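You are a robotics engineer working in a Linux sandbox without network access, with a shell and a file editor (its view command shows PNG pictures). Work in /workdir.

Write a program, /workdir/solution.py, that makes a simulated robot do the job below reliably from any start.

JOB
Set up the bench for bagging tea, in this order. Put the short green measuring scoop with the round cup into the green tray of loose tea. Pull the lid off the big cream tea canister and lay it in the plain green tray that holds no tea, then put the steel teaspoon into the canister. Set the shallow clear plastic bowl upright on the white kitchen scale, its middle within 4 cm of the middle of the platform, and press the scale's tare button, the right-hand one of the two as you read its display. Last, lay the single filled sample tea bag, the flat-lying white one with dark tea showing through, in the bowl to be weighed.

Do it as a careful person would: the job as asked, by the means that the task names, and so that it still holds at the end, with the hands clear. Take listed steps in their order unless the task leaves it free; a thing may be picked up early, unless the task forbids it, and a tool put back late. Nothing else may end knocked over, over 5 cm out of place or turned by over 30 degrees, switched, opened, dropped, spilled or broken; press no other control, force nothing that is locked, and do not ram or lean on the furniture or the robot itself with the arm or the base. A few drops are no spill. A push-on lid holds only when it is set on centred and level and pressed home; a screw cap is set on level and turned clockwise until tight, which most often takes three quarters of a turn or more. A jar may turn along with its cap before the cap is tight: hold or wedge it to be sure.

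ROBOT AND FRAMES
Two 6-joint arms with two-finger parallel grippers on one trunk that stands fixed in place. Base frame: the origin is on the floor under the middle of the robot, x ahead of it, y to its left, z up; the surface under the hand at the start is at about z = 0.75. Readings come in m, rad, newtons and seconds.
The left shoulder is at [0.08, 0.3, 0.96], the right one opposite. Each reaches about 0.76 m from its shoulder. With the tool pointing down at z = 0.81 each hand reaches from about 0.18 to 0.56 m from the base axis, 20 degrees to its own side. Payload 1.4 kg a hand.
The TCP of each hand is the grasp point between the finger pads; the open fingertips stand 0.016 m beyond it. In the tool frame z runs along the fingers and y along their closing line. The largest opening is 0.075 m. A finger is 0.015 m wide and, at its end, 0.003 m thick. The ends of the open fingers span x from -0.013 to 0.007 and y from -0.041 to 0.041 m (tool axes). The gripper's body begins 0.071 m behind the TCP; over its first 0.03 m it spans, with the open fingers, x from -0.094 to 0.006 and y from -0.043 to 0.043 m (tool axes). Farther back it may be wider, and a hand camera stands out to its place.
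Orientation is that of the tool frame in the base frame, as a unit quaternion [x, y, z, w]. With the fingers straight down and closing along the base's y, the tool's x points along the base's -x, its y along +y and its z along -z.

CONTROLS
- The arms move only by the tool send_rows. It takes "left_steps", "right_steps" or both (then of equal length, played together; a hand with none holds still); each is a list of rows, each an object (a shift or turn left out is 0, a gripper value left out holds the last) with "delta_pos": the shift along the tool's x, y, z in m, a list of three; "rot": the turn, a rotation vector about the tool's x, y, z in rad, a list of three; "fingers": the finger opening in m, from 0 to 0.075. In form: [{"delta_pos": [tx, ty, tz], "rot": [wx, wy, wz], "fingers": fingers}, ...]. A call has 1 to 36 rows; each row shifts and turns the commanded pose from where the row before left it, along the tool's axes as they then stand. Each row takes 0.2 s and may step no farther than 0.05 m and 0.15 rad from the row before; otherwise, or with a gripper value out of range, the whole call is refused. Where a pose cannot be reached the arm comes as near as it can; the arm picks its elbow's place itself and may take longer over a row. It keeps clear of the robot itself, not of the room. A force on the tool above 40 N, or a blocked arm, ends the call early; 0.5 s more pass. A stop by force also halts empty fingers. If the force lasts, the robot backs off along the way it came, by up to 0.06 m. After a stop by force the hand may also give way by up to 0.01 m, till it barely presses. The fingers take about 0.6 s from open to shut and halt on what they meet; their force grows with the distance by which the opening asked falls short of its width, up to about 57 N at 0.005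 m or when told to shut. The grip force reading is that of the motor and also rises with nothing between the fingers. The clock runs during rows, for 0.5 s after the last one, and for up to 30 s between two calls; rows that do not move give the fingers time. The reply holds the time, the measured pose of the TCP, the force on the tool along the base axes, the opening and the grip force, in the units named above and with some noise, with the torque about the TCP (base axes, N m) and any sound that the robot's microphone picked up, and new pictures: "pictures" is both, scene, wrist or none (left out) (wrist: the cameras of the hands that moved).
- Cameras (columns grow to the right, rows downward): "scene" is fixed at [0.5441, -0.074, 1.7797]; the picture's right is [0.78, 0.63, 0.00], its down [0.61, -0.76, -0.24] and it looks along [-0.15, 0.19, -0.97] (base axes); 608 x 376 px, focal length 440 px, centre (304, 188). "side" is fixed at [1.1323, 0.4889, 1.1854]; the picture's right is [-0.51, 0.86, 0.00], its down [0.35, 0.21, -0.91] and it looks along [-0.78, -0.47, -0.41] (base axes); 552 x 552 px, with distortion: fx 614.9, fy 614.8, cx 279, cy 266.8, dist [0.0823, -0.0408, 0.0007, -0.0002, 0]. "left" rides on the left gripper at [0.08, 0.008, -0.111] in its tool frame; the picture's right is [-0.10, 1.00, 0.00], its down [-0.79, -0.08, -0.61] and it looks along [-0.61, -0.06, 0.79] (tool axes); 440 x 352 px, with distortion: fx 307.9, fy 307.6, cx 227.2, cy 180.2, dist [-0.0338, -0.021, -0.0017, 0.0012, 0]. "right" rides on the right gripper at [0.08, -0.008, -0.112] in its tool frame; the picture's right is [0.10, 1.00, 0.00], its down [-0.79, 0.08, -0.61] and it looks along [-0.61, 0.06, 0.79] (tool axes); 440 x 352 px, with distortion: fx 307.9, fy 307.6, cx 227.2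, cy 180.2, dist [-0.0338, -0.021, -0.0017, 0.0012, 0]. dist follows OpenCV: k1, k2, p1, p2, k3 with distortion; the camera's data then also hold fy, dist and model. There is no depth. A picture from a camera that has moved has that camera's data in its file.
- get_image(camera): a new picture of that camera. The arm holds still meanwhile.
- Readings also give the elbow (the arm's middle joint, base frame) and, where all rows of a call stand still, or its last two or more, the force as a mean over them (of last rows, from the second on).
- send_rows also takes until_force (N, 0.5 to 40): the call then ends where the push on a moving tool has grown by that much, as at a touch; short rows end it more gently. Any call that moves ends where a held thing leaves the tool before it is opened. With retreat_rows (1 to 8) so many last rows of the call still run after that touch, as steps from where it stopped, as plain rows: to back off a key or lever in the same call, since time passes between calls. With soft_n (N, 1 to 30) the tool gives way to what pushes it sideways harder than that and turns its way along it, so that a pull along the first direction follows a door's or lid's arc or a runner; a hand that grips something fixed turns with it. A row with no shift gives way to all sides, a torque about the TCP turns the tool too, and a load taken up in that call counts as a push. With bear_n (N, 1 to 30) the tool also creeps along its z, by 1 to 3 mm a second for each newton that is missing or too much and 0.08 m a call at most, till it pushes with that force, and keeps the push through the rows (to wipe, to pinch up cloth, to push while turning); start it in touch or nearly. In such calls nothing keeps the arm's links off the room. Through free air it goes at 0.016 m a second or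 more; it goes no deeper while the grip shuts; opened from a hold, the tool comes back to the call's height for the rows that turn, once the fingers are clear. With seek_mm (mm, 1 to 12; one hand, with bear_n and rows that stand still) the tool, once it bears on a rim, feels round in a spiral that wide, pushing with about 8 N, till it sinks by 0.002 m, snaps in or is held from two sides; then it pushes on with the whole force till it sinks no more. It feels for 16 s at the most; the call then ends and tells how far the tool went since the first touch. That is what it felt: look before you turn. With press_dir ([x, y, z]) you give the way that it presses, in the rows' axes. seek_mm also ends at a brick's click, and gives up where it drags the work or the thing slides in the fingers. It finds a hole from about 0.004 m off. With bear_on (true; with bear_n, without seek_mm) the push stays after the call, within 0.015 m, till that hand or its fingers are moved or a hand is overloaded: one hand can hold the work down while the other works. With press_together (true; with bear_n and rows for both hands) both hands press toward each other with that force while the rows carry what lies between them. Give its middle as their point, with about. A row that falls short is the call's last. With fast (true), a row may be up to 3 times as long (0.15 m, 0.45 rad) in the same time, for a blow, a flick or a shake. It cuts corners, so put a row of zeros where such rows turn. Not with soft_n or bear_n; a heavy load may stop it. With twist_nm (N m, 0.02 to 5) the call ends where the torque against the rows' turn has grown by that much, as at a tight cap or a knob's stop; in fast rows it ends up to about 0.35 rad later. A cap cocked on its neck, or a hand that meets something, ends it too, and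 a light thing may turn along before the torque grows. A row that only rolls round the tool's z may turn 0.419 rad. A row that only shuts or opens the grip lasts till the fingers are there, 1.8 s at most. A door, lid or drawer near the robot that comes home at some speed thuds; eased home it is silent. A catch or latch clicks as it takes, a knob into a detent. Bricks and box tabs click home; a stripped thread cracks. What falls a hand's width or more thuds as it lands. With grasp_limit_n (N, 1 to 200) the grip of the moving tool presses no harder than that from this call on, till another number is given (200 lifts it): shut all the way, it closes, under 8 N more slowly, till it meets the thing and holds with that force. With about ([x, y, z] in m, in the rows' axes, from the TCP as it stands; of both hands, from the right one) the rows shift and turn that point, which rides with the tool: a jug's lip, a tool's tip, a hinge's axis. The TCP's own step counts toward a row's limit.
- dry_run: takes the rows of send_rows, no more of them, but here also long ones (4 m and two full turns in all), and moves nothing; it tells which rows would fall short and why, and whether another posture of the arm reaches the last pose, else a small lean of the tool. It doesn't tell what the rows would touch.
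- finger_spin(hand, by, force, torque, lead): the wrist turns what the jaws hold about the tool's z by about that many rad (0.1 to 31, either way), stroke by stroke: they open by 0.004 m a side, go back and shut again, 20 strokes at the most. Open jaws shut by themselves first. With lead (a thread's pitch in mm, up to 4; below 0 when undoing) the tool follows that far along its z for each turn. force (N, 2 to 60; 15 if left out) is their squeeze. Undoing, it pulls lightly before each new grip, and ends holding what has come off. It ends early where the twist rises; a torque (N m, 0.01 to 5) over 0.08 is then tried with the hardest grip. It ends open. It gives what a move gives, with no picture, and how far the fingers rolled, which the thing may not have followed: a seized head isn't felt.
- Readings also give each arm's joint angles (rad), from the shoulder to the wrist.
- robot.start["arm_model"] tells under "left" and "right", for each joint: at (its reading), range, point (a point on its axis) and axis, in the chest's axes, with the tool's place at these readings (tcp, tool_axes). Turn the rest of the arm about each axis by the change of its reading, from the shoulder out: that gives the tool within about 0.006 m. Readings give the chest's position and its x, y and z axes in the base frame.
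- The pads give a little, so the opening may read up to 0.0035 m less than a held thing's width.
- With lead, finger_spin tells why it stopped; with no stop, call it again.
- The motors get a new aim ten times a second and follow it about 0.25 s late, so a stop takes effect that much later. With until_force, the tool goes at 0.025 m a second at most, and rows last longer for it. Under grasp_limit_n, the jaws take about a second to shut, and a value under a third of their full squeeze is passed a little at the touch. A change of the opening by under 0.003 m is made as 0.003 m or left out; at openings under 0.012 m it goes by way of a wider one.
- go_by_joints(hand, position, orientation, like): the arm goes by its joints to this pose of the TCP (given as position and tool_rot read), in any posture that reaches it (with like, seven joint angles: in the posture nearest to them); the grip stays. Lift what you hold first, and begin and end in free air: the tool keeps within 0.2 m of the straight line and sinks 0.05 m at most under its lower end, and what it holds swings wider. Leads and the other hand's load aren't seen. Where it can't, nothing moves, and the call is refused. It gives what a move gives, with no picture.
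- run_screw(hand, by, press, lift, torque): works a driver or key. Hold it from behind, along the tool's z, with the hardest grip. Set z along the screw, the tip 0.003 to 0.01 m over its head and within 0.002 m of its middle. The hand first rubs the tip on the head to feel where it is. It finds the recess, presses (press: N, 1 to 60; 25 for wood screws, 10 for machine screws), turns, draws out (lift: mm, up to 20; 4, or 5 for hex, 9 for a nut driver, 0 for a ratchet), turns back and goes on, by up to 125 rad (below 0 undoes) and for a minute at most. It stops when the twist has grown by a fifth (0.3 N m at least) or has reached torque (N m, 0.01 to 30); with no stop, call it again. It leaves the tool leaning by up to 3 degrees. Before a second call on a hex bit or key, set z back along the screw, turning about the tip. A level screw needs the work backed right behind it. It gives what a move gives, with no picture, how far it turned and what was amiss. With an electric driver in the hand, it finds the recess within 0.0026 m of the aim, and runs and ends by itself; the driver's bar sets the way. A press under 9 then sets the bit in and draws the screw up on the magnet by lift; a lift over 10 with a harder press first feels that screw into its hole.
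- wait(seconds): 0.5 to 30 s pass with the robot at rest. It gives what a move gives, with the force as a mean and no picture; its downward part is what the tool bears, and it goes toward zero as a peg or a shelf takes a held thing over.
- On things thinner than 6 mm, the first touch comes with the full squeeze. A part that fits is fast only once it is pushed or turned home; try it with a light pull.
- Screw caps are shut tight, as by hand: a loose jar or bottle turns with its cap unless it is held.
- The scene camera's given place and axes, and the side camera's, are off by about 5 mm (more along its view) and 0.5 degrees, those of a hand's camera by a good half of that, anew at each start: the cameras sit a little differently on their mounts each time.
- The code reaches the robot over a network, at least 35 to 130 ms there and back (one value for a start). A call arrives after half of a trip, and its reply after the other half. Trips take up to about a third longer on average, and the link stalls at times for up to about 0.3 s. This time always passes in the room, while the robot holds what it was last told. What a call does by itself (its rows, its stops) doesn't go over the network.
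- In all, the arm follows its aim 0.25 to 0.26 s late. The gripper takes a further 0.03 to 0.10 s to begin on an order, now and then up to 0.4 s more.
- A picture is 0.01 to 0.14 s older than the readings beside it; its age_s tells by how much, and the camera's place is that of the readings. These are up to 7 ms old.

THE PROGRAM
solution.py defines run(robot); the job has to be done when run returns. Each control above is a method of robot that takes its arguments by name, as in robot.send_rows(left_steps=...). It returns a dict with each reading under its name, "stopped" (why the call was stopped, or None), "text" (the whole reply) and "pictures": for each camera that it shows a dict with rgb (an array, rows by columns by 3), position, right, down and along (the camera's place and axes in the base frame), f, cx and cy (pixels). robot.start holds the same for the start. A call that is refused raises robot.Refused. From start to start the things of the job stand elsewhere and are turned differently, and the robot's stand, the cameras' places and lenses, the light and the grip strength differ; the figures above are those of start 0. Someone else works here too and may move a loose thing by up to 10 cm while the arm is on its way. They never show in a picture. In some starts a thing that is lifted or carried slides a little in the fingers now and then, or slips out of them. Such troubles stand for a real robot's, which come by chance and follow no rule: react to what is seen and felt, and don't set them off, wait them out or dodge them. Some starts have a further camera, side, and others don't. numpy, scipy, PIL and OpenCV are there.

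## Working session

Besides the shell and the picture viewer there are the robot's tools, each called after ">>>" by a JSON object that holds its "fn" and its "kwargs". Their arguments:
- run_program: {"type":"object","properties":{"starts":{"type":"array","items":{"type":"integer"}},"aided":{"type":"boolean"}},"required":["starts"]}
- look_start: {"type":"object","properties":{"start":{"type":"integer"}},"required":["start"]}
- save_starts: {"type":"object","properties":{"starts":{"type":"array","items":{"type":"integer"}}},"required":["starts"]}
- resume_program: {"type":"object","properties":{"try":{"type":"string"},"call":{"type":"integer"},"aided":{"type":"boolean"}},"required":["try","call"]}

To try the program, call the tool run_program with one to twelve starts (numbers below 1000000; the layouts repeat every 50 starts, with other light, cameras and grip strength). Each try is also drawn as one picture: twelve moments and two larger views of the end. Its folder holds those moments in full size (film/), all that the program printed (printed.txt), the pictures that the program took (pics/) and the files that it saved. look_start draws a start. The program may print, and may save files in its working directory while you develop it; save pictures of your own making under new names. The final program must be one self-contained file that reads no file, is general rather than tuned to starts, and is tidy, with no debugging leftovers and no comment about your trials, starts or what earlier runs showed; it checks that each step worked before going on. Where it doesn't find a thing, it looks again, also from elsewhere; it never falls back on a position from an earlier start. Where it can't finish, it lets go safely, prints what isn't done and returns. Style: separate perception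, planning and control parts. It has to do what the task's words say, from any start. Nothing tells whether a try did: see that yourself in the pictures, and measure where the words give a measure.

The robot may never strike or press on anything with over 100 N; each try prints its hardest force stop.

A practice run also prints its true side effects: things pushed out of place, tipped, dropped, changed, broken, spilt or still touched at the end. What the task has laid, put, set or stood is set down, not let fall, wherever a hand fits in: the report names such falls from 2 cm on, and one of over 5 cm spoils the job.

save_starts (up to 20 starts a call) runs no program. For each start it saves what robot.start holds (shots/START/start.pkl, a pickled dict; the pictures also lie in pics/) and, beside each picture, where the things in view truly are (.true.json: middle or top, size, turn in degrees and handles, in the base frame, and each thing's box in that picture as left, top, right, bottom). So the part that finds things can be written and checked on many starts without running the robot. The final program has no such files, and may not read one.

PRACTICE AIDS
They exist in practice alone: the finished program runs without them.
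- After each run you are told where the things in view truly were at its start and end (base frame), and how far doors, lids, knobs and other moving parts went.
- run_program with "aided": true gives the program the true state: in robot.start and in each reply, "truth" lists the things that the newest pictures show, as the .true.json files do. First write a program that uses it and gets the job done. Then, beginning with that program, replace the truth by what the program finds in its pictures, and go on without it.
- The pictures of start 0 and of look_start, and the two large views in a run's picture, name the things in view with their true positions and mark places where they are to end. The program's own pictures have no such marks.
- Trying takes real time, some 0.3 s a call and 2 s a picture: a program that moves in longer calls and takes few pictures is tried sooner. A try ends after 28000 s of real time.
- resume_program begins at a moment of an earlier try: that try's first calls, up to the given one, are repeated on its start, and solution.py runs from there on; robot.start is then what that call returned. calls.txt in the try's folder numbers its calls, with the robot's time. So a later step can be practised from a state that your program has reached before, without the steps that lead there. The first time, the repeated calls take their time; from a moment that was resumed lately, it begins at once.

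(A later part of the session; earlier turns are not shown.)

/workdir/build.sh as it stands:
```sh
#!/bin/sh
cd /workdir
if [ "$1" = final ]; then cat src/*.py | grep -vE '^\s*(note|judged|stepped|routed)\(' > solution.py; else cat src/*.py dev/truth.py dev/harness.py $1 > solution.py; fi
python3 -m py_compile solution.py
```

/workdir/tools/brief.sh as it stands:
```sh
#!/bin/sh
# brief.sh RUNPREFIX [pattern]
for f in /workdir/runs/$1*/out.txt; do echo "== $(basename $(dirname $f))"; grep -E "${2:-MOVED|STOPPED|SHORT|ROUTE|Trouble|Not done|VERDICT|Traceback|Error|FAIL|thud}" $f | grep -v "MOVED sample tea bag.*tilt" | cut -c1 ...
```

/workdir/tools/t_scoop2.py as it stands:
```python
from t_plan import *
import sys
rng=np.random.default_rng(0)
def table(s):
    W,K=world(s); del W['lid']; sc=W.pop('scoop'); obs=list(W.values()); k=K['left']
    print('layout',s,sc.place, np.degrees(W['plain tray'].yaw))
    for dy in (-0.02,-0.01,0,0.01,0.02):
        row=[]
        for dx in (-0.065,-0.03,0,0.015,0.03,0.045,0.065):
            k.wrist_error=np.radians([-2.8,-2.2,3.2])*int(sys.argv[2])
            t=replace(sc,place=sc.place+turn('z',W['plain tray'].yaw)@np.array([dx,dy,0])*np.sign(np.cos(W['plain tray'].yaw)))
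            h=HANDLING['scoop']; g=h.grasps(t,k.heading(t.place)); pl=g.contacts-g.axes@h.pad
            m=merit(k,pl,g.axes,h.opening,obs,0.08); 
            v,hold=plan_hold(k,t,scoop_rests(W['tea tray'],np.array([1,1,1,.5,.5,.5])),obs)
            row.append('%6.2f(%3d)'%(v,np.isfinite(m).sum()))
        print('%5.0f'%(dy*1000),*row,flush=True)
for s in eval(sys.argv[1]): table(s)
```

```bash
cd /workdir/tools && paste -d'\n' /tmp/before.txt /tmp/after.txt | grep bowl | head -80;  python3 t_scoop2.py "[5]" 1
```

```text
0 bowl r -0.03 y   0 pit 22 lat 12 roll  89 rm0.50 cl40 | pit 24 lat  6 roll  76 rm0.73 cl15 tilt0 0.1s
0 bowl r -0.03 y   0 pit 22 lat 12 roll  89 rm0.50 cl40 | pit 24 lat  6 roll  76 rm0.73 cl15 tilt0 0.1s
1 bowl r -0.03 y   0 pit 22 lat 12 roll  89 rm0.50 cl40 | pit 24 lat  7 roll  78 rm0.63 cl17 tilt0 0.1s
1 bowl r -0.03 y   0 pit 22 lat 12 roll  89 rm0.50 cl40 | pit 24 lat  7 roll  78 rm0.63 cl17 tilt0 0.3s
2 bowl r -0.04 y   0 pit 22 lat 12 roll  89 rm0.50 cl40 | pit 24 lat  7 roll  78 rm0.70 cl17 tilt0 0.2s
2 bowl r -0.04 y   0 pit 22 lat 12 roll  89 rm0.50 cl40 | pit 24 lat  7 roll  78 rm0.70 cl17 tilt0 0.4s
3 bowl r -0.03 y   0 pit 22 lat 12 roll  89 rm0.50 cl17 | pit 25 lat  4 roll  72 rm0.81 cl14 tilt0 0.1s
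3 bowl r -0.03 y   0 pit 22 lat 12 roll  89 rm0.50 cl17 | pit 25 lat  4 roll  72 rm0.81 cl14 tilt0 0.1s
4 bowl r -0.03 y   0 pit 22 lat-12 roll -89 rm0.50 cl40 | pit 22 lat 13 roll -34 rm0.80 cl17 tilt0 0.1s
4 bowl r -0.03 y   0 pit 22 lat-12 roll -89 rm0.50 cl40 | pit 22 lat 13 roll -34 rm0.80 cl17 tilt0 0.3s
5 bowl r -0.03 y   0 pit 22 lat 12 roll  89 rm0.50 cl40 | pit 25 lat  0 roll  63 rm0.84 cl14 tilt0 0.1s
5 bowl r -0.03 y   0 pit 22 lat 12 roll  89 rm0.50 cl40 | pit 25 lat  0 roll  63 rm0.84 cl14 tilt0 0.2s
6 bowl r -0.03 y   0 pit 22 lat 12 roll  89 rm0.50 cl40 | pit 24 lat  6 roll  75 rm0.75 cl17 tilt0 0.1s
6 bowl r -0.03 y   0 pit 22 lat 12 roll  89 rm0.50 cl40 | pit 24 lat  6 roll  75 rm0.75 cl17 tilt0 0.3s
7 bowl r -0.03 y   0 pit 22 lat 12 roll  89 rm0.50 cl40 | pit 24 lat  6 roll  75 rm0.75 cl17 tilt0 0.1s
7 bowl r -0.03 y   0 pit 22 lat 12 roll  89 rm0.50 cl40 | pit 24 lat  6 roll  75 rm0.75 cl17 tilt0 0.3s
8 bowl r -0.03 y   0 pit 22 lat 12 roll  89 rm0.50 cl40 | pit 24 lat  6 roll  75 rm0.75 cl17 tilt0 0.1s
8 bowl r -0.03 y   0 pit 22 lat 12 roll  89 rm0.50 cl40 | pit 24 lat  6 roll  75 rm0.75 cl17 tilt0 0.3s
9 bowl r -0.03 y   0 pit 22 lat 12 roll  89 rm0.50 cl40 | pit 24 lat  6 roll  75 rm0.75 cl17 tilt0 0.1s
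9 bowl r -0.03 y   0 pit 22 lat 12 roll  89 rm0.50 cl40 | pit 24 lat  6 roll  75 rm0.75 cl17 tilt0 0.3s
10 bowl r -0.03 y   0 pit 22 lat 12 roll  89 rm0.50 cl40 | pit 24 lat  6 roll  75 rm0.75 cl17 tilt0 0.1s
10 bowl r -0.03 y   0 pit 22 lat 12 roll  89 rm0.50 cl40 | pit 24 lat  6 roll  75 rm0.75 cl17 tilt0 0.2s
11 bowl r -0.03 y   0 pit 22 lat 12 roll  89 rm0.50 cl17 | pit 25 lat  4 roll  72 rm0.81 cl14 tilt0 0.0s
11 bowl r -0.03 y   0 pit 22 lat 12 roll  89 rm0.50 cl17 | pit 25 lat  4 roll  72 rm0.81 cl14 tilt0 0.1s
12 bowl r -0.04 y   0 pit 22 lat 12 roll  89 rm0.50 cl40 | pit 24 lat  7 roll  78 rm0.70 cl17 tilt0 0.1s
12 bowl r -0.04 y   0 pit 22 lat 12 roll  89 rm0.50 cl40 | pit 24 lat  7 roll  78 rm0.70 cl17 tilt0 0.3s
13 bowl r -0.04 y   0 pit 22 lat 12 roll  89 rm0.50 cl40 | pit 24 lat  7 roll  78 rm0.70 cl17 tilt0 0.1s
13 bowl r -0.04 y   0 pit 22 lat 12 roll  89 rm0.50 cl40 | pit 24 lat  7 roll  78 rm0.70 cl17 tilt0 0.3s
14 bowl r -0.03 y   0 pit 22 lat 12 roll  89 rm0.50 cl40 | pit 24 lat  6 roll  75 rm0.75 cl17 tilt0 0.1s
14 bowl r -0.03 y   0 pit 22 lat 12 roll  89 rm0.50 cl40 | pit 24 lat  6 roll  75 rm0.75 cl17 tilt0 0.3s
15 bowl r -0.03 y   0 pit 22 lat-12 roll -89 rm0.50 cl40 | pit 22 lat 13 roll -34 rm0.80 cl17 tilt0 0.1s
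15 bowl r -0.03 y   0 pit 22 lat-12 roll -89 rm0.50 cl40 | pit 22 lat 13 roll -34 rm0.80 cl17 tilt0 0.3s
16 bowl r -0.03 y   0 pit 22 lat 12 roll  89 rm0.50 cl17 | pit 25 lat  4 roll  71 rm0.81 cl14 tilt0 0.0s
16 bowl r -0.03 y   0 pit 22 lat 12 roll  89 rm0.50 cl17 | pit 25 lat  4 roll  71 rm0.81 cl14 tilt0 0.1s
17 bowl r -0.03 y   0 pit 22 lat 12 roll  89 rm0.50 cl40 | pit 24 lat  6 roll  76 rm0.73 cl15 tilt0 0.0s
17 bowl r -0.03 y   0 pit 22 lat 12 roll  89 rm0.50 cl40 | pit 24 lat  6 roll  76 rm0.73 cl15 tilt0 0.1s
18 bowl r -0.03 y   0 pit 22 lat-12 roll -89 rm0.51 cl23 | pit 19 lat 17 roll -22 rm0.98 cl17 tilt0 0.1s
18 bowl r -0.03 y   0 pit 22 lat-12 roll -89 rm0.51 cl23 | pit 19 lat 17 roll -22 rm0.98 cl17 tilt0 0.2s
19 bowl r -0.03 y   0 pit 22 lat 12 roll  89 rm0.50 cl40 | pit 25 lat  0 roll  63 rm0.84 cl14 tilt0 0.1s
19 bowl r -0.03 y   0 pit 22 lat 12 roll  89 rm0.50 cl40 | pit 25 lat  0 roll  63 rm0.84 cl14 tilt0 0.2s
20 bowl r -0.03 y   0 pit 22 lat 12 roll  89 rm0.50 cl40 | pit 25 lat  0 roll  63 rm0.84 cl14 tilt0 0.1s
20 bowl r -0.03 y   0 pit 22 lat 12 roll  89 rm0.50 cl40 | pit 25 lat  0 roll  63 rm0.84 cl14 tilt0 0.2s
21 bowl r -0.03 y   0 pit 22 lat 12 roll  89 rm0.50 cl40 | pit 24 lat  7 roll  78 rm0.63 cl17 tilt0 0.1s
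21 bowl r -0.03 y   0 pit 22 lat 12 roll  89 rm0.50 cl40 | pit 24 lat  7 roll  78 rm0.63 cl17 tilt0 0.3s
22 bowl r -0.03 y   0 pit 22 lat-12 roll -89 rm0.51 cl23 | pit 19 lat 17 roll -22 rm0.98 cl17 tilt0 0.0s
22 bowl r -0.03 y   0 pit 22 lat-12 roll -89 rm0.51 cl23 | pit 19 lat 17 roll -22 rm0.98 cl17 tilt0 0.1s
23 bowl r -0.03 y   0 pit 22 lat 12 roll  89 rm0.50 cl40 | pit 25 lat  0 roll  63 rm0.84 cl14 tilt0 0.1s
23 bowl r -0.03 y   0 pit 22 lat 12 roll  89 rm0.50 cl40 | pit 25 lat  0 roll  63 rm0.84 cl14 tilt0 0.2s
24 bowl r -0.03 y   0 pit 22 lat 12 roll  89 rm0.50 cl40 | pit 24 lat  6 roll  75 rm0.75 cl17 tilt0 0.1s
24 bowl r -0.03 y   0 pit 22 lat 12 roll  89 rm0.50 cl40 | pit 24 lat  6 roll  75 rm0.75 cl17 tilt0 0.3s
25 bowl l -0.03 y   0 pit 22 lat 12 roll  89 rm0.51 cl21 | pit 24 lat  8 roll  80 rm0.59 cl16 tilt0 0.0s
25 bowl l -0.03 y   0 pit 22 lat 12 roll  89 rm0.51 cl21 | pit 24 lat  8 roll  80 rm0.59 cl16 tilt0 0.1s
26 bowl r -0.03 y   0 pit 22 lat-12 roll -89 rm0.50 cl40 | pit 22 lat 13 roll -34 rm0.81 cl17 tilt0 0.1s
26 bowl r -0.03 y   0 pit 22 lat-12 roll -89 rm0.50 cl40 | pit 22 lat 13 roll -34 rm0.81 cl17 tilt0 0.3s
27 bowl r -0.03 y   0 pit 22 lat 12 roll  89 rm0.50 cl40 | pit 24 lat  6 roll  75 rm0.75 cl17 tilt0 0.1s
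27 bowl r -0.03 y   0 pit 22 lat 12 roll  89 rm0.50 cl40 | pit 24 lat  6 roll  75 rm0.75 cl17 tilt0 0.3s
28 bowl r -0.03 y   0 pit 22 lat 12 roll  89 rm0.50 cl40 | pit 24 lat  6 roll  75 rm0.75 cl17 tilt0 0.1s
28 bowl r -0.03 y   0 pit 22 lat 12 roll  89 rm0.50 cl40 | pit 24 lat  6 roll  75 rm0.75 cl17 tilt0 0.3s
29 bowl r -0.03 y   0 pit 22 lat 12 roll  89 rm0.50 cl40 | pit 24 lat  6 roll  75 rm0.75 cl17 tilt0 0.1s
29 bowl r -0.03 y   0 pit 22 lat 12 roll  89 rm0.50 cl40 | pit 24 lat  6 roll  75 rm0.75 cl17 tilt0 0.2s
30 bowl r -0.03 y   0 pit 22 lat-12 roll -89 rm0.50 cl40 | pit 18 lat 17 roll -21 rm0.60 cl17 tilt0 0.0s
30 bowl r -0.03 y   0 pit 22 lat-12 roll -89 rm0.50 cl40 | pit 18 lat 17 roll -21 rm0.60 cl17 tilt0 0.1s
31 bowl r -0.03 y   0 pit 22 lat 12 roll  89 rm0.50 cl40 | pit 24 lat  6 roll  76 rm0.73 cl15 tilt0 0.0s
31 bowl r -0.03 y   0 pit 22 lat 12 roll  89 rm0.50 cl40 | pit 24 lat  6 roll  76 rm0.73 cl15 tilt0 0.1s
32 bowl r -0.03 y   0 pit 22 lat-12 roll -89 rm0.50 cl40 | pit 22 lat 13 roll -34 rm0.81 cl17 tilt0 0.1s
32 bowl r -0.03 y   0 pit 22 lat-12 roll -89 rm0.50 cl40 | pit 22 lat 13 roll -34 rm0.81 cl17 tilt0 0.3s
33 bowl r -0.03 y   0 pit 22 lat-12 roll -89 rm0.51 cl23 | pit 19 lat 17 roll -22 rm0.98 cl17 tilt0 0.0s
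33 bowl r -0.03 y   0 pit 22 lat-12 roll -89 rm0.51 cl23 | pit 19 lat 17 roll -22 rm0.98 cl17 tilt0 0.1s
34 bowl r -0.03 y   0 pit 22 lat 12 roll  89 rm0.50 cl40 | pit 24 lat  6 roll  75 rm0.75 cl17 tilt0 0.1s
34 bowl r -0.03 y   0 pit 22 lat 12 roll  89 rm0.50 cl40 | pit 24 lat  6 roll  75 rm0.75 cl17 tilt0 0.2s
35 bowl r -0.03 y   0 pit 22 lat 12 roll  89 rm0.50 cl40 | pit 24 lat  7 roll  78 rm0.63 cl17 tilt0 0.2s
35 bowl r -0.03 y   0 pit 22 lat 12 roll  89 rm0.50 cl40 | pit 24 lat  7 roll  78 rm0.63 cl17 tilt0 0.3s
36 bowl r -0.03 y   0 pit 22 lat-12 roll -89 rm0.51 cl23 | pit 19 lat 17 roll -22 rm0.98 cl17 tilt0 0.1s
36 bowl r -0.03 y   0 pit 22 lat-12 roll -89 rm0.51 cl23 | pit 19 lat 17 roll -22 rm0.98 cl17 tilt0 0.1s
37 bowl r -0.03 y   0 pit 22 lat 12 roll  89 rm0.50 cl40 | pit 24 lat  6 roll  76 rm0.73 cl15 tilt0 0.1s
37 bowl r -0.03 y   0 pit 22 lat 12 roll  89 rm0.50 cl40 | pit 24 lat  6 roll  76 rm0.73 cl15 tilt0 0.1s
38 bowl r -0.03 y   0 pit 22 lat-12 roll -89 rm0.51 cl23 | pit 19 lat 17 roll -22 rm0.98 cl17 tilt0 0.1s
38 bowl r -0.03 y   0 pit 22 lat-12 roll -89 rm0.51 cl23 | pit 19 lat 17 roll -22 rm0.98 cl17 tilt0 0.1s
39 bowl r -0.03 y   0 pit 22 lat 12 roll  89 rm0.50 cl40 | pit 24 lat  6 roll  75 rm0.75 cl17 tilt0 0.1s
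39 bowl r -0.03 y   0 pit 22 lat 12 roll  89 rm0.50 cl40 | pit 24 lat  6 roll  75 rm0.75 cl17 tilt0 0.3s
layout 5 [0.691 0.188 0.754] 2.9999999999999916
  -20  -1.53( 86)  -1.34( 91)  -1.81( 50)  -1.83( 39)  -1.83( 41)  -1.95( 35)  -2.02( 29)
  -10  -1.61( 71)  -1.25( 80)  -1.65( 37)  -1.83( 33)  -1.90( 34)  -1.82( 30)  -2.00( 28)
    0  -1.77( 64)  -1.27( 64)  -1.68( 32)  -1.95( 23)  -2.03( 27)  -1.94( 25)  -2.01( 26)
   10  -1.83( 58)  -1.27( 54)  -1.82( 26)  -1.87( 16)  -1.98( 16)  -2.03( 20)  -2.18( 19)
   20  -1.86( 56)  -1.52( 40)  -1.86( 14)  -2.02( 13)  -2.89( 10)  -3.42( 13)  -2.62( 15)
```

```bash
cd /workdir && ./build.sh && awk 'length>120' src/*.py
```

```text
(no output)
```

>>> {"fn": "run_program", "kwargs": {"starts": [105,119,120,123,102,112,82,83,84,85,86,87], "aided": true}}

```text
start 105: the program ran to its end; ended at 309 s after 273 calls; force stops 0; side effects: none; picture: runs/027_start105/film.png
truly, at the start (base frame, m): measuring scoop middle [0.685, 0.178, 0.767], turned -123.0 degrees; tea tray middle [0.702, 0.02, 0.78], turned -88.0 degrees; stock canister middle [0.468, 0.158, 0.8], turned -179.0 degrees; spare tray top [0.691, 0.186, 0.754], turned -87.0 degrees; teaspoon middle [0.437, -0.16, 0.757], turned 63.0 degrees; weighing bowl middle [0.47, 0.0, 0.769], turned -90.0 degrees; scale platform top [0.629, -0.164, 0.782], turned -90.0 degrees; tare button middle [0.539, -0.151, 0.772], slid to -0.0 (shut 0.0, open 0.002); sample tea bag middle [0.44, -0.3, 0.757], turned -90.0 degrees; lid middle [0.468, 0.158, 0.858], turned -179.0 degrees; empty tea bag middle [0.567, -0.308, 0.754]; empty tea bag middle [0.576, -0.302, 0.756]; empty tea bag middle [0.577, -0.306, 0.758]; filled tea bag middle [0.603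, 0.323, 0.825], turned -89.0 degrees; empty tea bag middle [0.587, -0.316, 0.757]; filled tea bag middle [0.623, 0.324, 0.825], turned -90.0 degrees
truly, at the end (base frame, m): measuring scoop middle [0.634, 0.021, 0.783], turned -176.0 degrees; tea tray middle [0.702, 0.02, 0.78], turned -89.0 degrees; stock canister middle [0.468, 0.158, 0.8], turned -180.0 degrees; spare tray top [0.691, 0.187, 0.754], turned -87.0 degrees; teaspoon middle [0.449, 0.133, 0.816], turned 42.0 degrees; weighing bowl middle [0.643, -0.148, 0.801], turned -102.0 degrees; scale platform top [0.629, -0.164, 0.782], turned -90.0 degrees; tare button middle [0.539, -0.151, 0.772], slid to -0.0 (shut 0.0, open 0.002); sample tea bag middle [0.646, -0.145, 0.794]; empty tea bag middle [0.577, -0.306, 0.758]; empty tea bag middle [0.576, -0.302, 0.756]; empty tea bag middle [0.587, -0.316, 0.757]; power button middle [0.545, -0.131, 0.772], slid to -0.0 (shut 0.0, open 0.002); pink basket middle [0.647, -0.312, 0.786], turned -91.0 degrees; filled tea bag middle [0.617, 0.474, 0.826], turned -89.0 degrees
truly, parts that move: tare button slides from 0 (shut) to 2 (open) mm: -0 at the start, -0 to 1.5 on the way, -0 at the end; power button slides from 0 (shut) to 2 (open) mm: -0 at the start, -0 to -0 on the way, -0 at the end
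The bench is set up.

start 119: the program ran to its end; ended at 321 s after 267 calls; force stops 0; side effects: none; picture: runs/027_start119/film.png
truly, at the start (base frame, m): measuring scoop middle [0.685, 0.178, 0.767], turned -123.0 degrees; tea tray middle [0.702, 0.02, 0.78], turned -88.0 degrees; stock canister middle [0.456, 0.184, 0.8], turned -173.0 degrees; spare tray top [0.691, 0.186, 0.754], turned -87.0 degrees; teaspoon middle [0.45, -0.15, 0.757], turned 0.0 degrees; weighing bowl middle [0.47, 0.0, 0.769], turned -90.0 degrees; scale platform top [0.629, -0.164, 0.782], turned -90.0 degrees; tare button middle [0.539, -0.151, 0.772], slid to -0.0 (shut 0.0, open 0.002); sample tea bag middle [0.44, -0.3, 0.757], turned -90.0 degrees; lid middle [0.456, 0.184, 0.858], turned -173.0 degrees; empty tea bag middle [0.567, -0.308, 0.754]; empty tea bag middle [0.576, -0.302, 0.756]; empty tea bag middle [0.577, -0.306, 0.758]; filled tea bag middle [0.603, 0.323, 0.825], turned -89.0 degrees; empty tea bag middle [0.584, -0.312, 0.756]; empty tea bag middle [0.587, -0.316, 0.757]
truly, at the end (base frame, m): measuring scoop middle [0.629, 0.02, 0.786], turned -178.0 degrees; tea tray middle [0.702, 0.02, 0.78], turned -89.0 degrees; stock canister middle [0.455, 0.185, 0.8], turned -173.0 degrees; spare tray top [0.691, 0.186, 0.754], turned -87.0 degrees; teaspoon middle [0.453, 0.175, 0.807], turned 75.0 degrees; weighing bowl middle [0.641, -0.145, 0.801], turned -100.0 degrees; scale platform top [0.629, -0.164, 0.782], turned -90.0 degrees; tare button middle [0.539, -0.151, 0.772], slid to -0.0 (shut 0.0, open 0.002); sample tea bag middle [0.643, -0.142, 0.794]; empty tea bag middle [0.567, -0.308, 0.752]; empty tea bag middle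 [0.577, -0.306, 0.758]; empty tea bag middle [0.576, -0.302, 0.756]; empty tea bag middle [0.584, -0.312, 0.756]; empty tea bag middle [0.587, -0.316, 0.757]; power button middle [0.545, -0.131, 0.772], slid to -0.0 (shut 0.0, open 0.002); pink basket middle [0.647, -0.312, 0.786], turned -91.0 degrees
truly, parts that move: tare button slides from 0 (shut) to 2 (open) mm: -0 at the start, -0 to 1.5 on the way, -0 at the end; power button slides from 0 (shut) to 2 (open) mm: -0 at the start, -0 to -0 on the way, -0 at the end
The bench is set up.

start 120: the program ran to its end; ended at 300 s after 261 calls; force stops 0; side effects: none; picture: runs/027_start120/film.png
truly, at the start (base frame, m): measuring scoop middle [0.685, 0.178, 0.767], turned -123.0 degrees; tea tray middle [0.702, 0.02, 0.78], turned -88.0 degrees; stock canister middle [0.456, 0.166, 0.8], turned -78.0 degrees; spare tray top [0.691, 0.186, 0.754], turned -87.0 degrees; teaspoon middle [0.424, -0.18, 0.757], turned -103.0 degrees; weighing bowl middle [0.47, 0.0, 0.769], turned -90.0 degrees; scale platform top [0.629, -0.164, 0.782], turned -90.0 degrees; tare button middle [0.539, -0.151, 0.772], slid to -0.0 (shut 0.0, open 0.002); sample tea bag middle [0.44, -0.3, 0.757], turned -90.0 degrees; lid middle [0.456, 0.166, 0.858], turned -78.0 degrees; empty tea bag middle [0.567, -0.308, 0.754]; empty tea bag middle [0.576, -0.302, 0.756]; empty tea bag middle [0.577, -0.306, 0.758]; filled tea bag middle [0.603, 0.323, 0.825], turned -89.0 degrees; empty tea bag middle [0.587, -0.316, 0.757]; filled tea bag middle [0.623, 0.324, 0.825], turned -90.0 degrees
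truly, at the end (base frame, m): measuring scoop middle [0.63, 0.019, 0.787], turned -171.0 degrees; tea tray middle [0.702, 0.02, 0.78], turned -89.0 degrees; stock canister middle [0.456, 0.166, 0.8], turned -78.0 degrees; spare tray top [0.692, 0.19, 0.754], turned -88.0 degrees; teaspoon middle [0.484, 0.165, 0.814], turned -176.0 degrees; weighing bowl middle [0.637, -0.147, 0.801], turned -104.0 degrees; scale platform top [0.629, -0.164, 0.782], turned -90.0 degrees; tare button middle [0.539, -0.151, 0.772], slid to -0.0 (shut 0.0, open 0.002); sample tea bag middle [0.64, -0.147, 0.794]; empty tea bag middle [0.567, -0.309, 0.75]; empty tea bag middle [0.577, -0.306, 0.758]; empty tea bag middle [0.576, -0.302, 0.756]; empty tea bag middle [0.587, -0.316, 0.757]; power button middle [0.545, -0.131, 0.772], slid to -0.0 (shut 0.0, open 0.002); pink basket middle [0.647, -0.312, 0.786], turned -91.0 degrees; filled tea bag middle [0.617, 0.474, 0.826], turned -89.0 degrees
truly, parts that move: tare button slides from 0 (shut) to 2 (open) mm: -0 at the start, -0 to 1.5 on the way, -0 at the end; power button slides from 0 (shut) to 2 (open) mm: -0 at the start, -0 to -0 on the way, -0 at the end
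The bench is set up.

start 123: the program ran to its end; ended at 311 s after 265 calls; force stops 0; side effects: none; picture: runs/027_start123/film.png
truly, at the start (base frame, m): measuring scoop middle [0.685, 0.178, 0.767], turned -123.0 degrees; tea tray middle [0.702, 0.02, 0.78], turned -88.0 degrees; stock canister middle [0.438, 0.171, 0.8], turned -3.0 degrees; spare tray top [0.691, 0.186, 0.754], turned -87.0 degrees; teaspoon middle [0.45, -0.15, 0.757], turned 0.0 degrees; weighing bowl middle [0.47, 0.0, 0.769], turned -90.0 degrees; scale platform top [0.629, -0.164, 0.782], turned -90.0 degrees; tare button middle [0.539, -0.151, 0.772], slid to -0.0 (shut 0.0, open 0.002); sample tea bag middle [0.44, -0.3, 0.757], turned -90.0 degrees; lid middle [0.438, 0.171, 0.858], turned -3.0 degrees; empty tea bag middle [0.567, -0.308, 0.754]; empty tea bag middle [0.576, -0.302, 0.756]; empty tea bag middle [0.577, -0.306, 0.758]; filled tea bag middle [0.603, 0.323, 0.825], turned -89.0 degrees; empty tea bag middle [0.587, -0.316, 0.757]; filled tea bag middle [0.623, 0.324, 0.825], turned -90.0 degrees
truly, at the end (base frame, m): measuring scoop middle [0.63, 0.017, 0.775], turned -178.0 degrees; tea tray middle [0.7, 0.021, 0.78], turned -88.0 degrees; stock canister middle [0.438, 0.171, 0.8], turned -3.0 degrees; spare tray top [0.691, 0.187, 0.754], turned -87.0 degrees; teaspoon middle [0.431, 0.162, 0.808], turned 32.0 degrees; weighing bowl middle [0.639, -0.147, 0.801], turned -102.0 degrees; scale platform top [0.629, -0.164, 0.782], turned -90.0 degrees; tare button middle [0.539, -0.151, 0.772], slid to -0.0 (shut 0.0, open 0.002); sample tea bag middle [0.643, -0.148, 0.794]; empty tea bag middle [0.577, -0.306, 0.758];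 empty tea bag middle [0.576, -0.302, 0.756]; empty tea bag middle [0.587, -0.316, 0.757]; power button middle [0.545, -0.131, 0.772], slid to -0.0 (shut 0.0, open 0.002); filled tea bag middle [0.617, 0.474, 0.826], turned -89.0 degrees; filled tea bag middle [0.61, 0.4, 0.825], turned -89.0 degrees; pink basket middle [0.647, -0.312, 0.786], turned -91.0 degrees
truly, parts that move: tare button slides from 0 (shut) to 2 (open) mm: -0 at the start, -0 to 1.5 on the way, -0 at the end; power button slides from 0 (shut) to 2 (open) mm: -0 at the start, -0 to -0 on the way, -0 at the end
The bench is set up.

start 102: the program ran to its end; ended at 301 s after 268 calls; force stops 0; side effects: none; picture: runs/027_start102/film.png
truly, at the start (base frame, m): measuring scoop middle [0.685, 0.228, 0.767], turned -123.0 degrees; tea tray middle [0.702, 0.07, 0.78], turned -88.0 degrees; stock canister middle [0.444, 0.212, 0.8], turned -80.0 degrees; spare tray top [0.691, 0.236, 0.754], turned -87.0 degrees; teaspoon middle [0.45, -0.1, 0.757], turned 0.0 degrees; weighing bowl middle [0.47, 0.05, 0.769], turned -90.0 degrees; scale platform top [0.629, -0.114, 0.782], turned -90.0 degrees; tare button middle [0.539, -0.101, 0.772], slid to -0.0 (shut 0.0, open 0.002); sample tea bag middle [0.44, -0.25, 0.757], turned -90.0 degrees; lid middle [0.444, 0.212, 0.858], turned -80.0 degrees; empty tea bag middle [0.567, -0.258, 0.754]; empty tea bag middle [0.576, -0.263, 0.755]; empty tea bag middle [0.577, -0.256, 0.758]; empty tea bag middle [0.576, -0.252, 0.756]; empty tea bag middle [0.587, -0.266, 0.757]; filled tea bag middle [0.603, 0.373, 0.825], turned -89.0 degrees
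truly, at the end (base frame, m): measuring scoop middle [0.633, 0.08, 0.782], turned 170.0 degrees; tea tray middle [0.702, 0.07, 0.78], turned -89.0 degrees; stock canister middle [0.444, 0.212, 0.8], turned -80.0 degrees; teaspoon middle [0.44, 0.205, 0.807], turned 56.0 degrees; weighing bowl middle [0.644, -0.097, 0.801], turned -103.0 degrees; scale platform top [0.629, -0.114, 0.782], turned -90.0 degrees; tare button middle [0.539, -0.101, 0.772], slid to -0.0 (shut 0.0, open 0.002); sample tea bag middle [0.649, -0.095, 0.794]; empty tea bag middle [0.567, -0.259, 0.75]; empty tea bag middle [0.576, -0.263, 0.755]; empty tea bag middle [0.577, -0.256, 0.758]; empty tea bag middle [0.576, -0.252, 0.756]; empty tea bag middle [0.587, -0.266, 0.757]; filled tea bag middle [0.61, 0.45, 0.825], turned -89.0 degrees; power button middle [0.545, -0.081, 0.772], slid to -0.0 (shut 0.0, open 0.002); filled tea bag middle [0.617, 0.524, 0.826], turned -89.0 degrees
truly, parts that move: tare button slides from 0 (shut) to 2 (open) mm: -0 at the start, -0 to 1.5 on the way, -0 at the end; power button slides from 0 (shut) to 2 (open) mm: -0 at the start, -0 to -0 on the way, -0 at the end
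The bench is set up.

start 112: the program ran to its end; ended at 317 s after 272 calls; force stops 0; side effects: none; picture: runs/027_start112/film.png
truly, at the start (base frame, m): measuring scoop middle [0.685, 0.228, 0.767], turned -123.0 degrees; tea tray middle [0.702, 0.07, 0.78], turned -88.0 degrees; stock canister middle [0.441, 0.214, 0.8], turned -169.0 degrees; spare tray top [0.691, 0.236, 0.754], turned -87.0 degrees; teaspoon middle [0.45, -0.1, 0.757], turned 0.0 degrees; weighing bowl middle [0.47, 0.05, 0.769], turned -90.0 degrees; scale platform top [0.629, -0.114, 0.782], turned -90.0 degrees; tare button middle [0.539, -0.101, 0.772], slid to -0.0 (shut 0.0, open 0.002); sample tea bag middle [0.44, -0.25, 0.757], turned -90.0 degrees; lid middle [0.441, 0.214, 0.858], turned -169.0 degrees; empty tea bag middle [0.567, -0.258, 0.754]; empty tea bag middle [0.577, -0.256, 0.758]; empty tea bag middle [0.576, -0.252, 0.756]; empty tea bag middle [0.587, -0.266, 0.757]; filled tea bag middle [0.603, 0.373, 0.825], turned -89.0 degrees; filled tea bag middle [0.623, 0.374, 0.825], turned -90.0 degrees
truly, at the end (base frame, m): measuring scoop middle [0.63, 0.074, 0.783], turned -176.0 degrees; tea tray middle [0.702, 0.07, 0.78], turned -89.0 degrees; stock canister middle [0.44, 0.214, 0.8], turned -169.0 degrees; spare tray top [0.691, 0.243, 0.754], turned -88.0 degrees; teaspoon middle [0.439, 0.208, 0.805], turned 61.0 degrees; weighing bowl middle [0.636, -0.094, 0.801], turned -106.0 degrees; scale platform top [0.629, -0.114, 0.782], turned -90.0 degrees; tare button middle [0.539, -0.101, 0.772], slid to -0.0 (shut 0.0, open 0.002); sample tea bag middle [0.643, -0.099, 0.794]; empty tea bag middle [0.577, -0.256, 0.758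]; empty tea bag middle [0.576, -0.252, 0.756]; empty tea bag middle [0.587, -0.266, 0.757]; power button middle [0.545, -0.081, 0.772], slid to -0.0 (shut 0.0, open 0.002); filled tea bag middle [0.61, 0.45, 0.825], turned -89.0 degrees; filled tea bag middle [0.617, 0.524, 0.826], turned -89.0 degrees
truly, parts that move: tare button slides from 0 (shut) to 2 (open) mm: -0 at the start, -0 to 1.5 on the way, -0 at the end; power button slides from 0 (shut) to 2 (open) mm: -0 at the start, -0 to -0 on the way, -0 at the end
The bench is set up.

start 82: the program ran to its end; ended at 315 s after 263 calls; force stops 0; side effects: none; picture: runs/027_start82/film.png
truly, at the start (base frame, m): measuring scoop middle [0.635, 0.178, 0.767], turned -123.0 degrees; tea tray middle [0.652, 0.02, 0.78], turned -88.0 degrees; stock canister middle [0.406, 0.177, 0.8], turned -175.0 degrees; spare tray top [0.641, 0.186, 0.754], turned -87.0 degrees; teaspoon middle [0.4, -0.15, 0.757], turned 0.0 degrees; weighing bowl middle [0.42, 0.0, 0.769], turned -90.0 degrees; scale platform top [0.579, -0.164, 0.782], turned -90.0 degrees; tare button middle [0.489, -0.151, 0.772], slid to -0.0 (shut 0.0, open 0.002); sample tea bag middle [0.39, -0.3, 0.757], turned -90.0 degrees; lid middle [0.406, 0.177, 0.858], turned -175.0 degrees; empty tea bag middle [0.517, -0.308, 0.754]; filled tea bag middle [0.553, 0.323, 0.825], turned -89.0 degrees; empty tea bag middle [0.527, -0.306, 0.758]; empty tea bag middle [0.526, -0.302, 0.756]; empty tea bag middle [0.526, -0.313, 0.755]; empty tea bag middle [0.534, -0.312, 0.756]
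truly, at the end (base frame, m): measuring scoop middle [0.585, 0.017, 0.782], turned -167.0 degrees; tea tray middle [0.652, 0.02, 0.78], turned -88.0 degrees; stock canister middle [0.405, 0.177, 0.8], turned -176.0 degrees; spare tray top [0.641, 0.186, 0.754], turned -87.0 degrees; teaspoon middle [0.398, 0.166, 0.809], turned 45.0 degrees; weighing bowl middle [0.602, -0.156, 0.801], turned -165.0 degrees; scale platform top [0.579, -0.164, 0.782], turned -90.0 degrees; tare button middle [0.489, -0.151, 0.772], slid to -0.0 (shut 0.0, open 0.002); sample tea bag middle [0.605, -0.157, 0.794]; empty tea bag middle [0.517, -0.309, 0.75]; empty tea bag middle [0.527, -0.306, 0.758]; empty tea bag middle [0.526, -0.302, 0.756]; empty tea bag middle [0.526, -0.313, 0.755]; empty tea bag middle [0.534, -0.312, 0.756]; empty tea bag middle [0.537, -0.316, 0.757]; power button middle [0.495, -0.131, 0.772], slid to -0.0 (shut 0.0, open 0.002)
truly, parts that move: tare button slides from 0 (shut) to 2 (open) mm: -0 at the start, -0 to 1.5 on the way, -0 at the end; power button slides from 0 (shut) to 2 (open) mm: -0 at the start, -0 to -0 on the way, -0 at the end
The bench is set up.

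start 83: the program ran to its end; ended at 292 s after 258 calls; force stops 0; side effects: none; picture: runs/027_start83/film.png
truly, at the start (base frame, m): measuring scoop middle [0.585, 0.178, 0.767], turned -123.0 degrees; tea tray middle [0.602, 0.02, 0.78], turned -88.0 degrees; stock canister middle [0.348, 0.179, 0.8], turned -19.0 degrees; spare tray top [0.591, 0.186, 0.754], turned -87.0 degrees; teaspoon middle [0.355, -0.18, 0.757], turned -85.0 degrees; weighing bowl middle [0.37, 0.0, 0.769], turned -90.0 degrees; scale platform top [0.529, -0.164, 0.782], turned -90.0 degrees; tare button middle [0.439, -0.151, 0.772], slid to -0.0 (shut 0.0, open 0.002); sample tea bag middle [0.34, -0.3, 0.757], turned -90.0 degrees; lid middle [0.348, 0.179, 0.858], turned -19.0 degrees; filled tea bag middle [0.503, 0.323, 0.825], turned -89.0 degrees; empty tea bag middle [0.467, -0.308, 0.754]; empty tea bag middle [0.477, -0.306, 0.758]; empty tea bag middle [0.476, -0.302, 0.756]; empty tea bag middle [0.484, -0.312, 0.756]; filled tea bag middle [0.523, 0.324, 0.825], turned -90.0 degrees
truly, at the end (base frame, m): measuring scoop middle [0.546, 0.012, 0.782], turned -158.0 degrees; tea tray middle [0.602, 0.02, 0.78], turned -89.0 degrees; stock canister middle [0.346, 0.179, 0.8], turned -19.0 degrees; spare tray top [0.591, 0.185, 0.754], turned -87.0 degrees; teaspoon middle [0.366, 0.176, 0.811], turned -178.0 degrees; weighing bowl middle [0.543, -0.149, 0.801], turned -167.0 degrees; scale platform top [0.529, -0.164, 0.782], turned -90.0 degrees; tare button middle [0.439, -0.151, 0.772], slid to -0.0 (shut 0.0, open 0.002); sample tea bag middle [0.547, -0.149, 0.794]; empty tea bag middle [0.467, -0.308, 0.752]; empty tea bag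 middle [0.477, -0.306, 0.758]; empty tea bag middle [0.476, -0.302, 0.756]; empty tea bag middle [0.484, -0.312, 0.756]; empty tea bag middle [0.487, -0.316, 0.757]; power button middle [0.445, -0.131, 0.772], slid to -0.0 (shut 0.0, open 0.002); pink basket middle [0.547, -0.312, 0.786], turned -91.0 degrees
truly, parts that move: tare button slides from 0 (shut) to 2 (open) mm: -0 at the start, -0 to 1.5 on the way, -0 at the end; power button slides from 0 (shut) to 2 (open) mm: -0 at the start, -0 to -0 on the way, -0 at the end
The bench is set up.

start 84: the program ran to its end; ended at 315 s after 268 calls; force stops 0; side effects: none; picture: runs/027_start84/film.png
truly, at the start (base frame, m): measuring scoop middle [0.635, 0.228, 0.767], turned -123.0 degrees; tea tray middle [0.652, 0.07, 0.78], turned -88.0 degrees; stock canister middle [0.417, 0.211, 0.8], turned 2.0 degrees; spare tray top [0.641, 0.236, 0.754], turned -87.0 degrees; teaspoon middle [0.4, -0.1, 0.757], turned 0.0 degrees; weighing bowl middle [0.42, 0.05, 0.769], turned -90.0 degrees; scale platform top [0.579, -0.114, 0.782], turned -90.0 degrees; tare button middle [0.489, -0.101, 0.772], slid to -0.0 (shut 0.0, open 0.002); sample tea bag middle [0.39, -0.25, 0.757], turned -90.0 degrees; lid middle [0.417, 0.211, 0.858], turned 2.0 degrees; empty tea bag middle [0.517, -0.258, 0.754]; empty tea bag middle [0.527, -0.256, 0.758]; empty tea bag middle [0.526, -0.252, 0.756]; empty tea bag middle [0.534, -0.262, 0.756]; filled tea bag middle [0.553, 0.373, 0.825], turned -89.0 degrees; empty tea bag middle [0.537, -0.266, 0.757]
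truly, at the end (base frame, m): measuring scoop middle [0.582, 0.073, 0.785], turned -176.0 degrees; tea tray middle [0.652, 0.07, 0.78], turned -89.0 degrees; stock canister middle [0.417, 0.211, 0.8], turned 2.0 degrees; spare tray top [0.641, 0.237, 0.754], turned -87.0 degrees; teaspoon middle [0.419, 0.191, 0.812], turned 87.0 degrees; weighing bowl middle [0.596, -0.105, 0.801], turned -168.0 degrees; scale platform top [0.579, -0.114, 0.782], turned -90.0 degrees; tare button middle [0.489, -0.101, 0.772], slid to -0.0 (shut 0.0, open 0.002); sample tea bag middle [0.599, -0.103, 0.794]; empty tea bag middle [0.517, -0.258, 0.752]; empty tea bag middle [0.527, -0.256, 0.758]; empty tea bag middle [0.526, -0.252, 0.756]; empty tea bag middle [0.537, -0.266, 0.757]; filled tea bag middle [0.56, 0.45, 0.825], turned -89.0 degrees; filled tea bag middle [0.567, 0.524, 0.826], turned -89.0 degrees; pink basket middle [0.597, -0.262, 0.786], turned -91.0 degrees
truly, parts that move: tare button slides from 0 (shut) to 2 (open) mm: -0 at the start, -0 to 1.5 on the way, -0 at the end; power button slides from 0 (shut) to 2 (open) mm: -0 at the start, -0 to -0 on the way, -0 at the end
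The bench is set up.

start 85: the program ran to its end; ended at 303 s after 269 calls; force stops 0; side effects: none; picture: runs/027_start85/film.png
truly, at the start (base frame, m): measuring scoop middle [0.685, 0.278, 0.767], turned -123.0 degrees; tea tray middle [0.702, 0.12, 0.78], turned -88.0 degrees; stock canister middle [0.455, 0.269, 0.8], turned 106.0 degrees; spare tray top [0.691, 0.286, 0.754], turned -87.0 degrees; teaspoon middle [0.45, -0.05, 0.757], turned 0.0 degrees; weighing bowl middle [0.47, 0.1, 0.769], turned -90.0 degrees; scale platform top [0.629, -0.064, 0.782], turned -90.0 degrees; tare button middle [0.539, -0.051, 0.772], slid to -0.0 (shut 0.0, open 0.002); sample tea bag middle [0.44, -0.2, 0.757], turned -90.0 degrees; lid middle [0.455, 0.269, 0.858], turned 106.0 degrees; empty tea bag middle [0.567, -0.208, 0.754]; empty tea bag middle [0.577, -0.206, 0.758]; empty tea bag middle [0.576, -0.202, 0.756]; empty tea bag middle [0.587, -0.216, 0.757]; filled tea bag middle [0.603, 0.423, 0.825], turned -89.0 degrees; filled tea bag middle [0.623, 0.424, 0.825], turned -90.0 degrees
truly, at the end (base frame, m): measuring scoop middle [0.634, 0.12, 0.786], turned -158.0 degrees; tea tray middle [0.702, 0.12, 0.78], turned -89.0 degrees; stock canister middle [0.454, 0.269, 0.8], turned 106.0 degrees; spare tray top [0.691, 0.286, 0.754], turned -87.0 degrees; teaspoon middle [0.459, 0.245, 0.815], turned 89.0 degrees; weighing bowl middle [0.647, -0.05, 0.801], turned -106.0 degrees; scale platform top [0.629, -0.064, 0.782], turned -90.0 degrees; tare button middle [0.539, -0.051, 0.772], slid to -0.0 (shut 0.0, open 0.002); sample tea bag middle [0.651, -0.047, 0.794]; empty tea bag middle [0.567, -0.209, 0.75];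 empty tea bag middle [0.577, -0.206, 0.758]; empty tea bag middle [0.576, -0.202, 0.756]; empty tea bag middle [0.587, -0.216, 0.757]; filled tea bag middle [0.61, 0.5, 0.825], turned -89.0 degrees; filled tea bag middle [0.603, 0.423, 0.825], turned -89.0 degrees
truly, parts that move: tare button slides from 0 (shut) to 2 (open) mm: -0 at the start, -0 to 1.5 on the way, -0 at the end; power button slides from 0 (shut) to 2 (open) mm: -0 at the start, -0 to -0 on the way, -0 at the end
The bench is set up.

start 86: the program ran to its end; ended at 318 s after 268 calls; force stops 0; side effects: none; picture: runs/027_start86/film.png
truly, at the start (base frame, m): measuring scoop middle [0.585, 0.178, 0.767], turned -123.0 degrees; tea tray middle [0.602, 0.02, 0.78], turned -88.0 degrees; stock canister middle [0.353, 0.178, 0.8], turned -87.0 degrees; spare tray top [0.591, 0.186, 0.754], turned -87.0 degrees; teaspoon middle [0.351, -0.179, 0.757], turned 83.0 degrees; weighing bowl middle [0.37, 0.0, 0.769], turned -90.0 degrees; scale platform top [0.529, -0.164, 0.782], turned -90.0 degrees; tare button middle [0.439, -0.151, 0.772], slid to -0.0 (shut 0.0, open 0.002); sample tea bag middle [0.34, -0.3, 0.757], turned -90.0 degrees; lid middle [0.353, 0.178, 0.858], turned -87.0 degrees; filled tea bag middle [0.503, 0.323, 0.825], turned -89.0 degrees; empty tea bag middle [0.467, -0.308, 0.754]; empty tea bag middle [0.477, -0.306, 0.758]; empty tea bag middle [0.476, -0.302, 0.756]; filled tea bag middle [0.523, 0.324, 0.825], turned -90.0 degrees; empty tea bag middle [0.484, -0.312, 0.756]
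truly, at the end (base frame, m): measuring scoop middle [0.544, 0.017, 0.786], turned -163.0 degrees; tea tray middle [0.602, 0.02, 0.78], turned -89.0 degrees; stock canister middle [0.353, 0.178, 0.8], turned -87.0 degrees; spare tray top [0.59, 0.186, 0.754], turned -87.0 degrees; teaspoon middle [0.372, 0.185, 0.811], turned -169.0 degrees; weighing bowl middle [0.549, -0.154, 0.801], turned -166.0 degrees; scale platform top [0.529, -0.164, 0.782], turned -90.0 degrees; tare button middle [0.439, -0.151, 0.772], slid to -0.0 (shut 0.0, open 0.002); sample tea bag middle [0.552, -0.152, 0.794]; empty tea bag middle [0.467, -0.308, 0.754]; empty tea bag middle [0.477, -0.306, 0.758]; empty tea bag middle [0.476, -0.302, 0.756]; empty tea bag middle [0.487, -0.316, 0.757]; power button middle [0.445, -0.131, 0.772], slid to -0.0 (shut 0.0, open 0.002); filled tea bag middle [0.517, 0.474, 0.826], turned -89.0 degrees; pink basket middle [0.547, -0.312, 0.786], turned -91.0 degrees
truly, parts that move: tare button slides from 0 (shut) to 2 (open) mm: -0 at the start, -0 to 1.5 on the way, -0 at the end; power button slides from 0 (shut) to 2 (open) mm: -0 at the start, -0 to -0 on the way, -0 at the end
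The bench is set up.

start 87: the program ran to its end; ended at 317 s after 266 calls; force stops 0; side effects: none; picture: runs/027_start87/film.png
truly, at the start (base frame, m): measuring scoop middle [0.635, 0.278, 0.767], turned -123.0 degrees; tea tray middle [0.652, 0.12, 0.78], turned -88.0 degrees; stock canister middle [0.396, 0.26, 0.8], turned -171.0 degrees; spare tray top [0.641, 0.286, 0.754], turned -87.0 degrees; teaspoon middle [0.4, -0.05, 0.757], turned 0.0 degrees; weighing bowl middle [0.42, 0.1, 0.769], turned -90.0 degrees; scale platform top [0.579, -0.064, 0.782], turned -90.0 degrees; tare button middle [0.489, -0.051, 0.772], slid to -0.0 (shut 0.0, open 0.002); sample tea bag middle [0.39, -0.2, 0.757], turned -90.0 degrees; lid middle [0.396, 0.26, 0.858], turned -171.0 degrees; empty tea bag middle [0.517, -0.208, 0.754]; empty tea bag middle [0.527, -0.206, 0.758]; empty tea bag middle [0.526, -0.202, 0.756]; empty tea bag middle [0.537, -0.216, 0.757]; pink basket middle [0.597, -0.212, 0.786], turned -91.0 degrees; empty tea bag middle [0.616, -0.215, 0.797]
truly, at the end (base frame, m): measuring scoop middle [0.584, 0.117, 0.783], turned -161.0 degrees; tea tray middle [0.652, 0.12, 0.78], turned -89.0 degrees; stock canister middle [0.396, 0.26, 0.8], turned -172.0 degrees; spare tray top [0.64, 0.282, 0.754], turned -87.0 degrees; teaspoon middle [0.395, 0.238, 0.812], turned 85.0 degrees; weighing bowl middle [0.6, -0.049, 0.801], turned -160.0 degrees; scale platform top [0.579, -0.064, 0.782], turned -90.0 degrees; tare button middle [0.489, -0.051, 0.772], slid to -0.0 (shut 0.0, open 0.002); sample tea bag middle [0.605, -0.052, 0.794]; empty tea bag middle [0.517, -0.208, 0.752]; empty tea bag middle [0.527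, -0.206, 0.758]; empty tea bag middle [0.526, -0.202, 0.756]; empty tea bag middle [0.537, -0.216, 0.757]; filled tea bag middle [0.56, 0.5, 0.825], turned -89.0 degrees; filled tea bag middle [0.553, 0.423, 0.825], turned -89.0 degrees; filled tea bag middle [0.567, 0.574, 0.826], turned -89.0 degrees
truly, parts that move: tare button slides from 0 (shut) to 2 (open) mm: -0 at the start, -0 to 1.5 on the way, -0 at the end; power button slides from 0 (shut) to 2 (open) mm: -0 at the start, -0 to -0 on the way, -0 at the end
The bench is set up.
```

```bash
cd /workdir && tools/brief.sh 027 2>&1 | cut -c1-170
```

```text
== 027_start102
[268|301s] VERDICT ok bowl 23 scoop tilt 15 bag 5 shifts {}
== 027_start105
[273|309s] VERDICT ok bowl 21 scoop tilt 15 bag 4 shifts {}
== 027_start112
[88|100s] MOVED spare tray [691 236 754] -> [691 243 754] tilt None hands [638 258 810] [ 260 -340  999]
[259|296s] MOVED weighing bowl [ 639 -100  801] -> [639 -92 801] tilt 0 hands [ 220  501 1000] [ 618 -102  810]
[272|317s] VERDICT ok bowl 21 scoop tilt 18 bag 9 shifts {'spare tray': 7}
== 027_start119
[267|321s] VERDICT ok bowl 22 scoop tilt 17 bag 4 shifts {}
== 027_start120
[26|34s]    ROUTE gap 11 [664 189 809] [652 107 863] [619  38 849]
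[233|269s] STOPPED stopped in row 4 (right hand): the held thing left the tool; the commanded pose is now the measured one
[261|300s] VERDICT ok bowl 19 scoop tilt 18 bag 3 shifts {'spare tray': 4}
== 027_start123
[145|170s]    see#22 S spoon q0.25 FAIL [ 493 -361  750] yaw122 err [  62 -523    3] -90
[265|311s] VERDICT ok bowl 20 scoop tilt 15 bag 4 shifts {}
== 027_start82
[146|176s]    see#22 S spoon q0.32 FAIL [ 468 -340  750] yaw166 err [  70 -506    3] -59
[250|297s] MOVED weighing bowl [ 602 -150  801] -> [ 602 -156  801] tilt 0 hands [ 222  500 1000] [ 578 -148  807]
[263|315s] VERDICT ok bowl 24 scoop tilt 12 bag 3 shifts {}
== 027_start83
[11|17s] MOVED measuring scoop [585 178 767] -> [577 181 767] tilt 1 hands [565 187 831] [ 261 -340 1000]
[12|19s] MOVED measuring scoop [577 181 767] -> [556 189 767] tilt 0 hands [570 188 832] [ 260 -340 1000]
[14|21s]    conf#4 l scoop q0.20 FAIL [593 190 754] yaw-123 err [31 -9  0] 1 tw [-0.  0. -0.]
[258|292s] VERDICT ok bowl 21 scoop tilt 6 bag 4 shifts {}
== 027_start84
[268|315s] VERDICT ok bowl 19 scoop tilt 2 bag 4 shifts {}
== 027_start85
[269|303s] VERDICT ok bowl 23 scoop tilt 9 bag 5 shifts {}
== 027_start86
[12|21s] MOVED measuring scoop [585 178 767] -> [577 180 767] tilt 1 hands [564 184 824] [ 259 -339 1001]
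[13|22s] MOVED measuring scoop [577 180 767] -> [522 189 767] tilt 0 hands [566 183 826] [ 259 -339 1001]
[14|23s]    conf#4 l scoop q0.24 FAIL [591 184 754] yaw-122 err [ 63 -14   0] 3 tw [-0.  0. -0.]
[239|286s] STOPPED stopped in row 4 (right hand): the held thing left the tool; the commanded pose is now the measured one
[268|318s] VERDICT ok bowl 22 scoop tilt 2 bag 4 shifts {}
== 027_start87
[13|20s] MOVED measuring scoop [635 278 767] -> [579 287 767] tilt 0 hands [614 288 827] [ 261 -340 1003]
[14|21s] MOVED measuring scoop [579 287 767] -> [568 288 767] tilt 0 hands [614 288 827] [ 261 -340 1003]
[14|22s]    conf#4 l scoop q0.26 FAIL [648 288 755] yaw-123 err [ 73 -10   1] 3 tw [ 0.   0.1 -0.1]
[266|317s] VERDICT ok bowl 26 scoop tilt 4 bag 6 shifts {'spare tray': 4}
```

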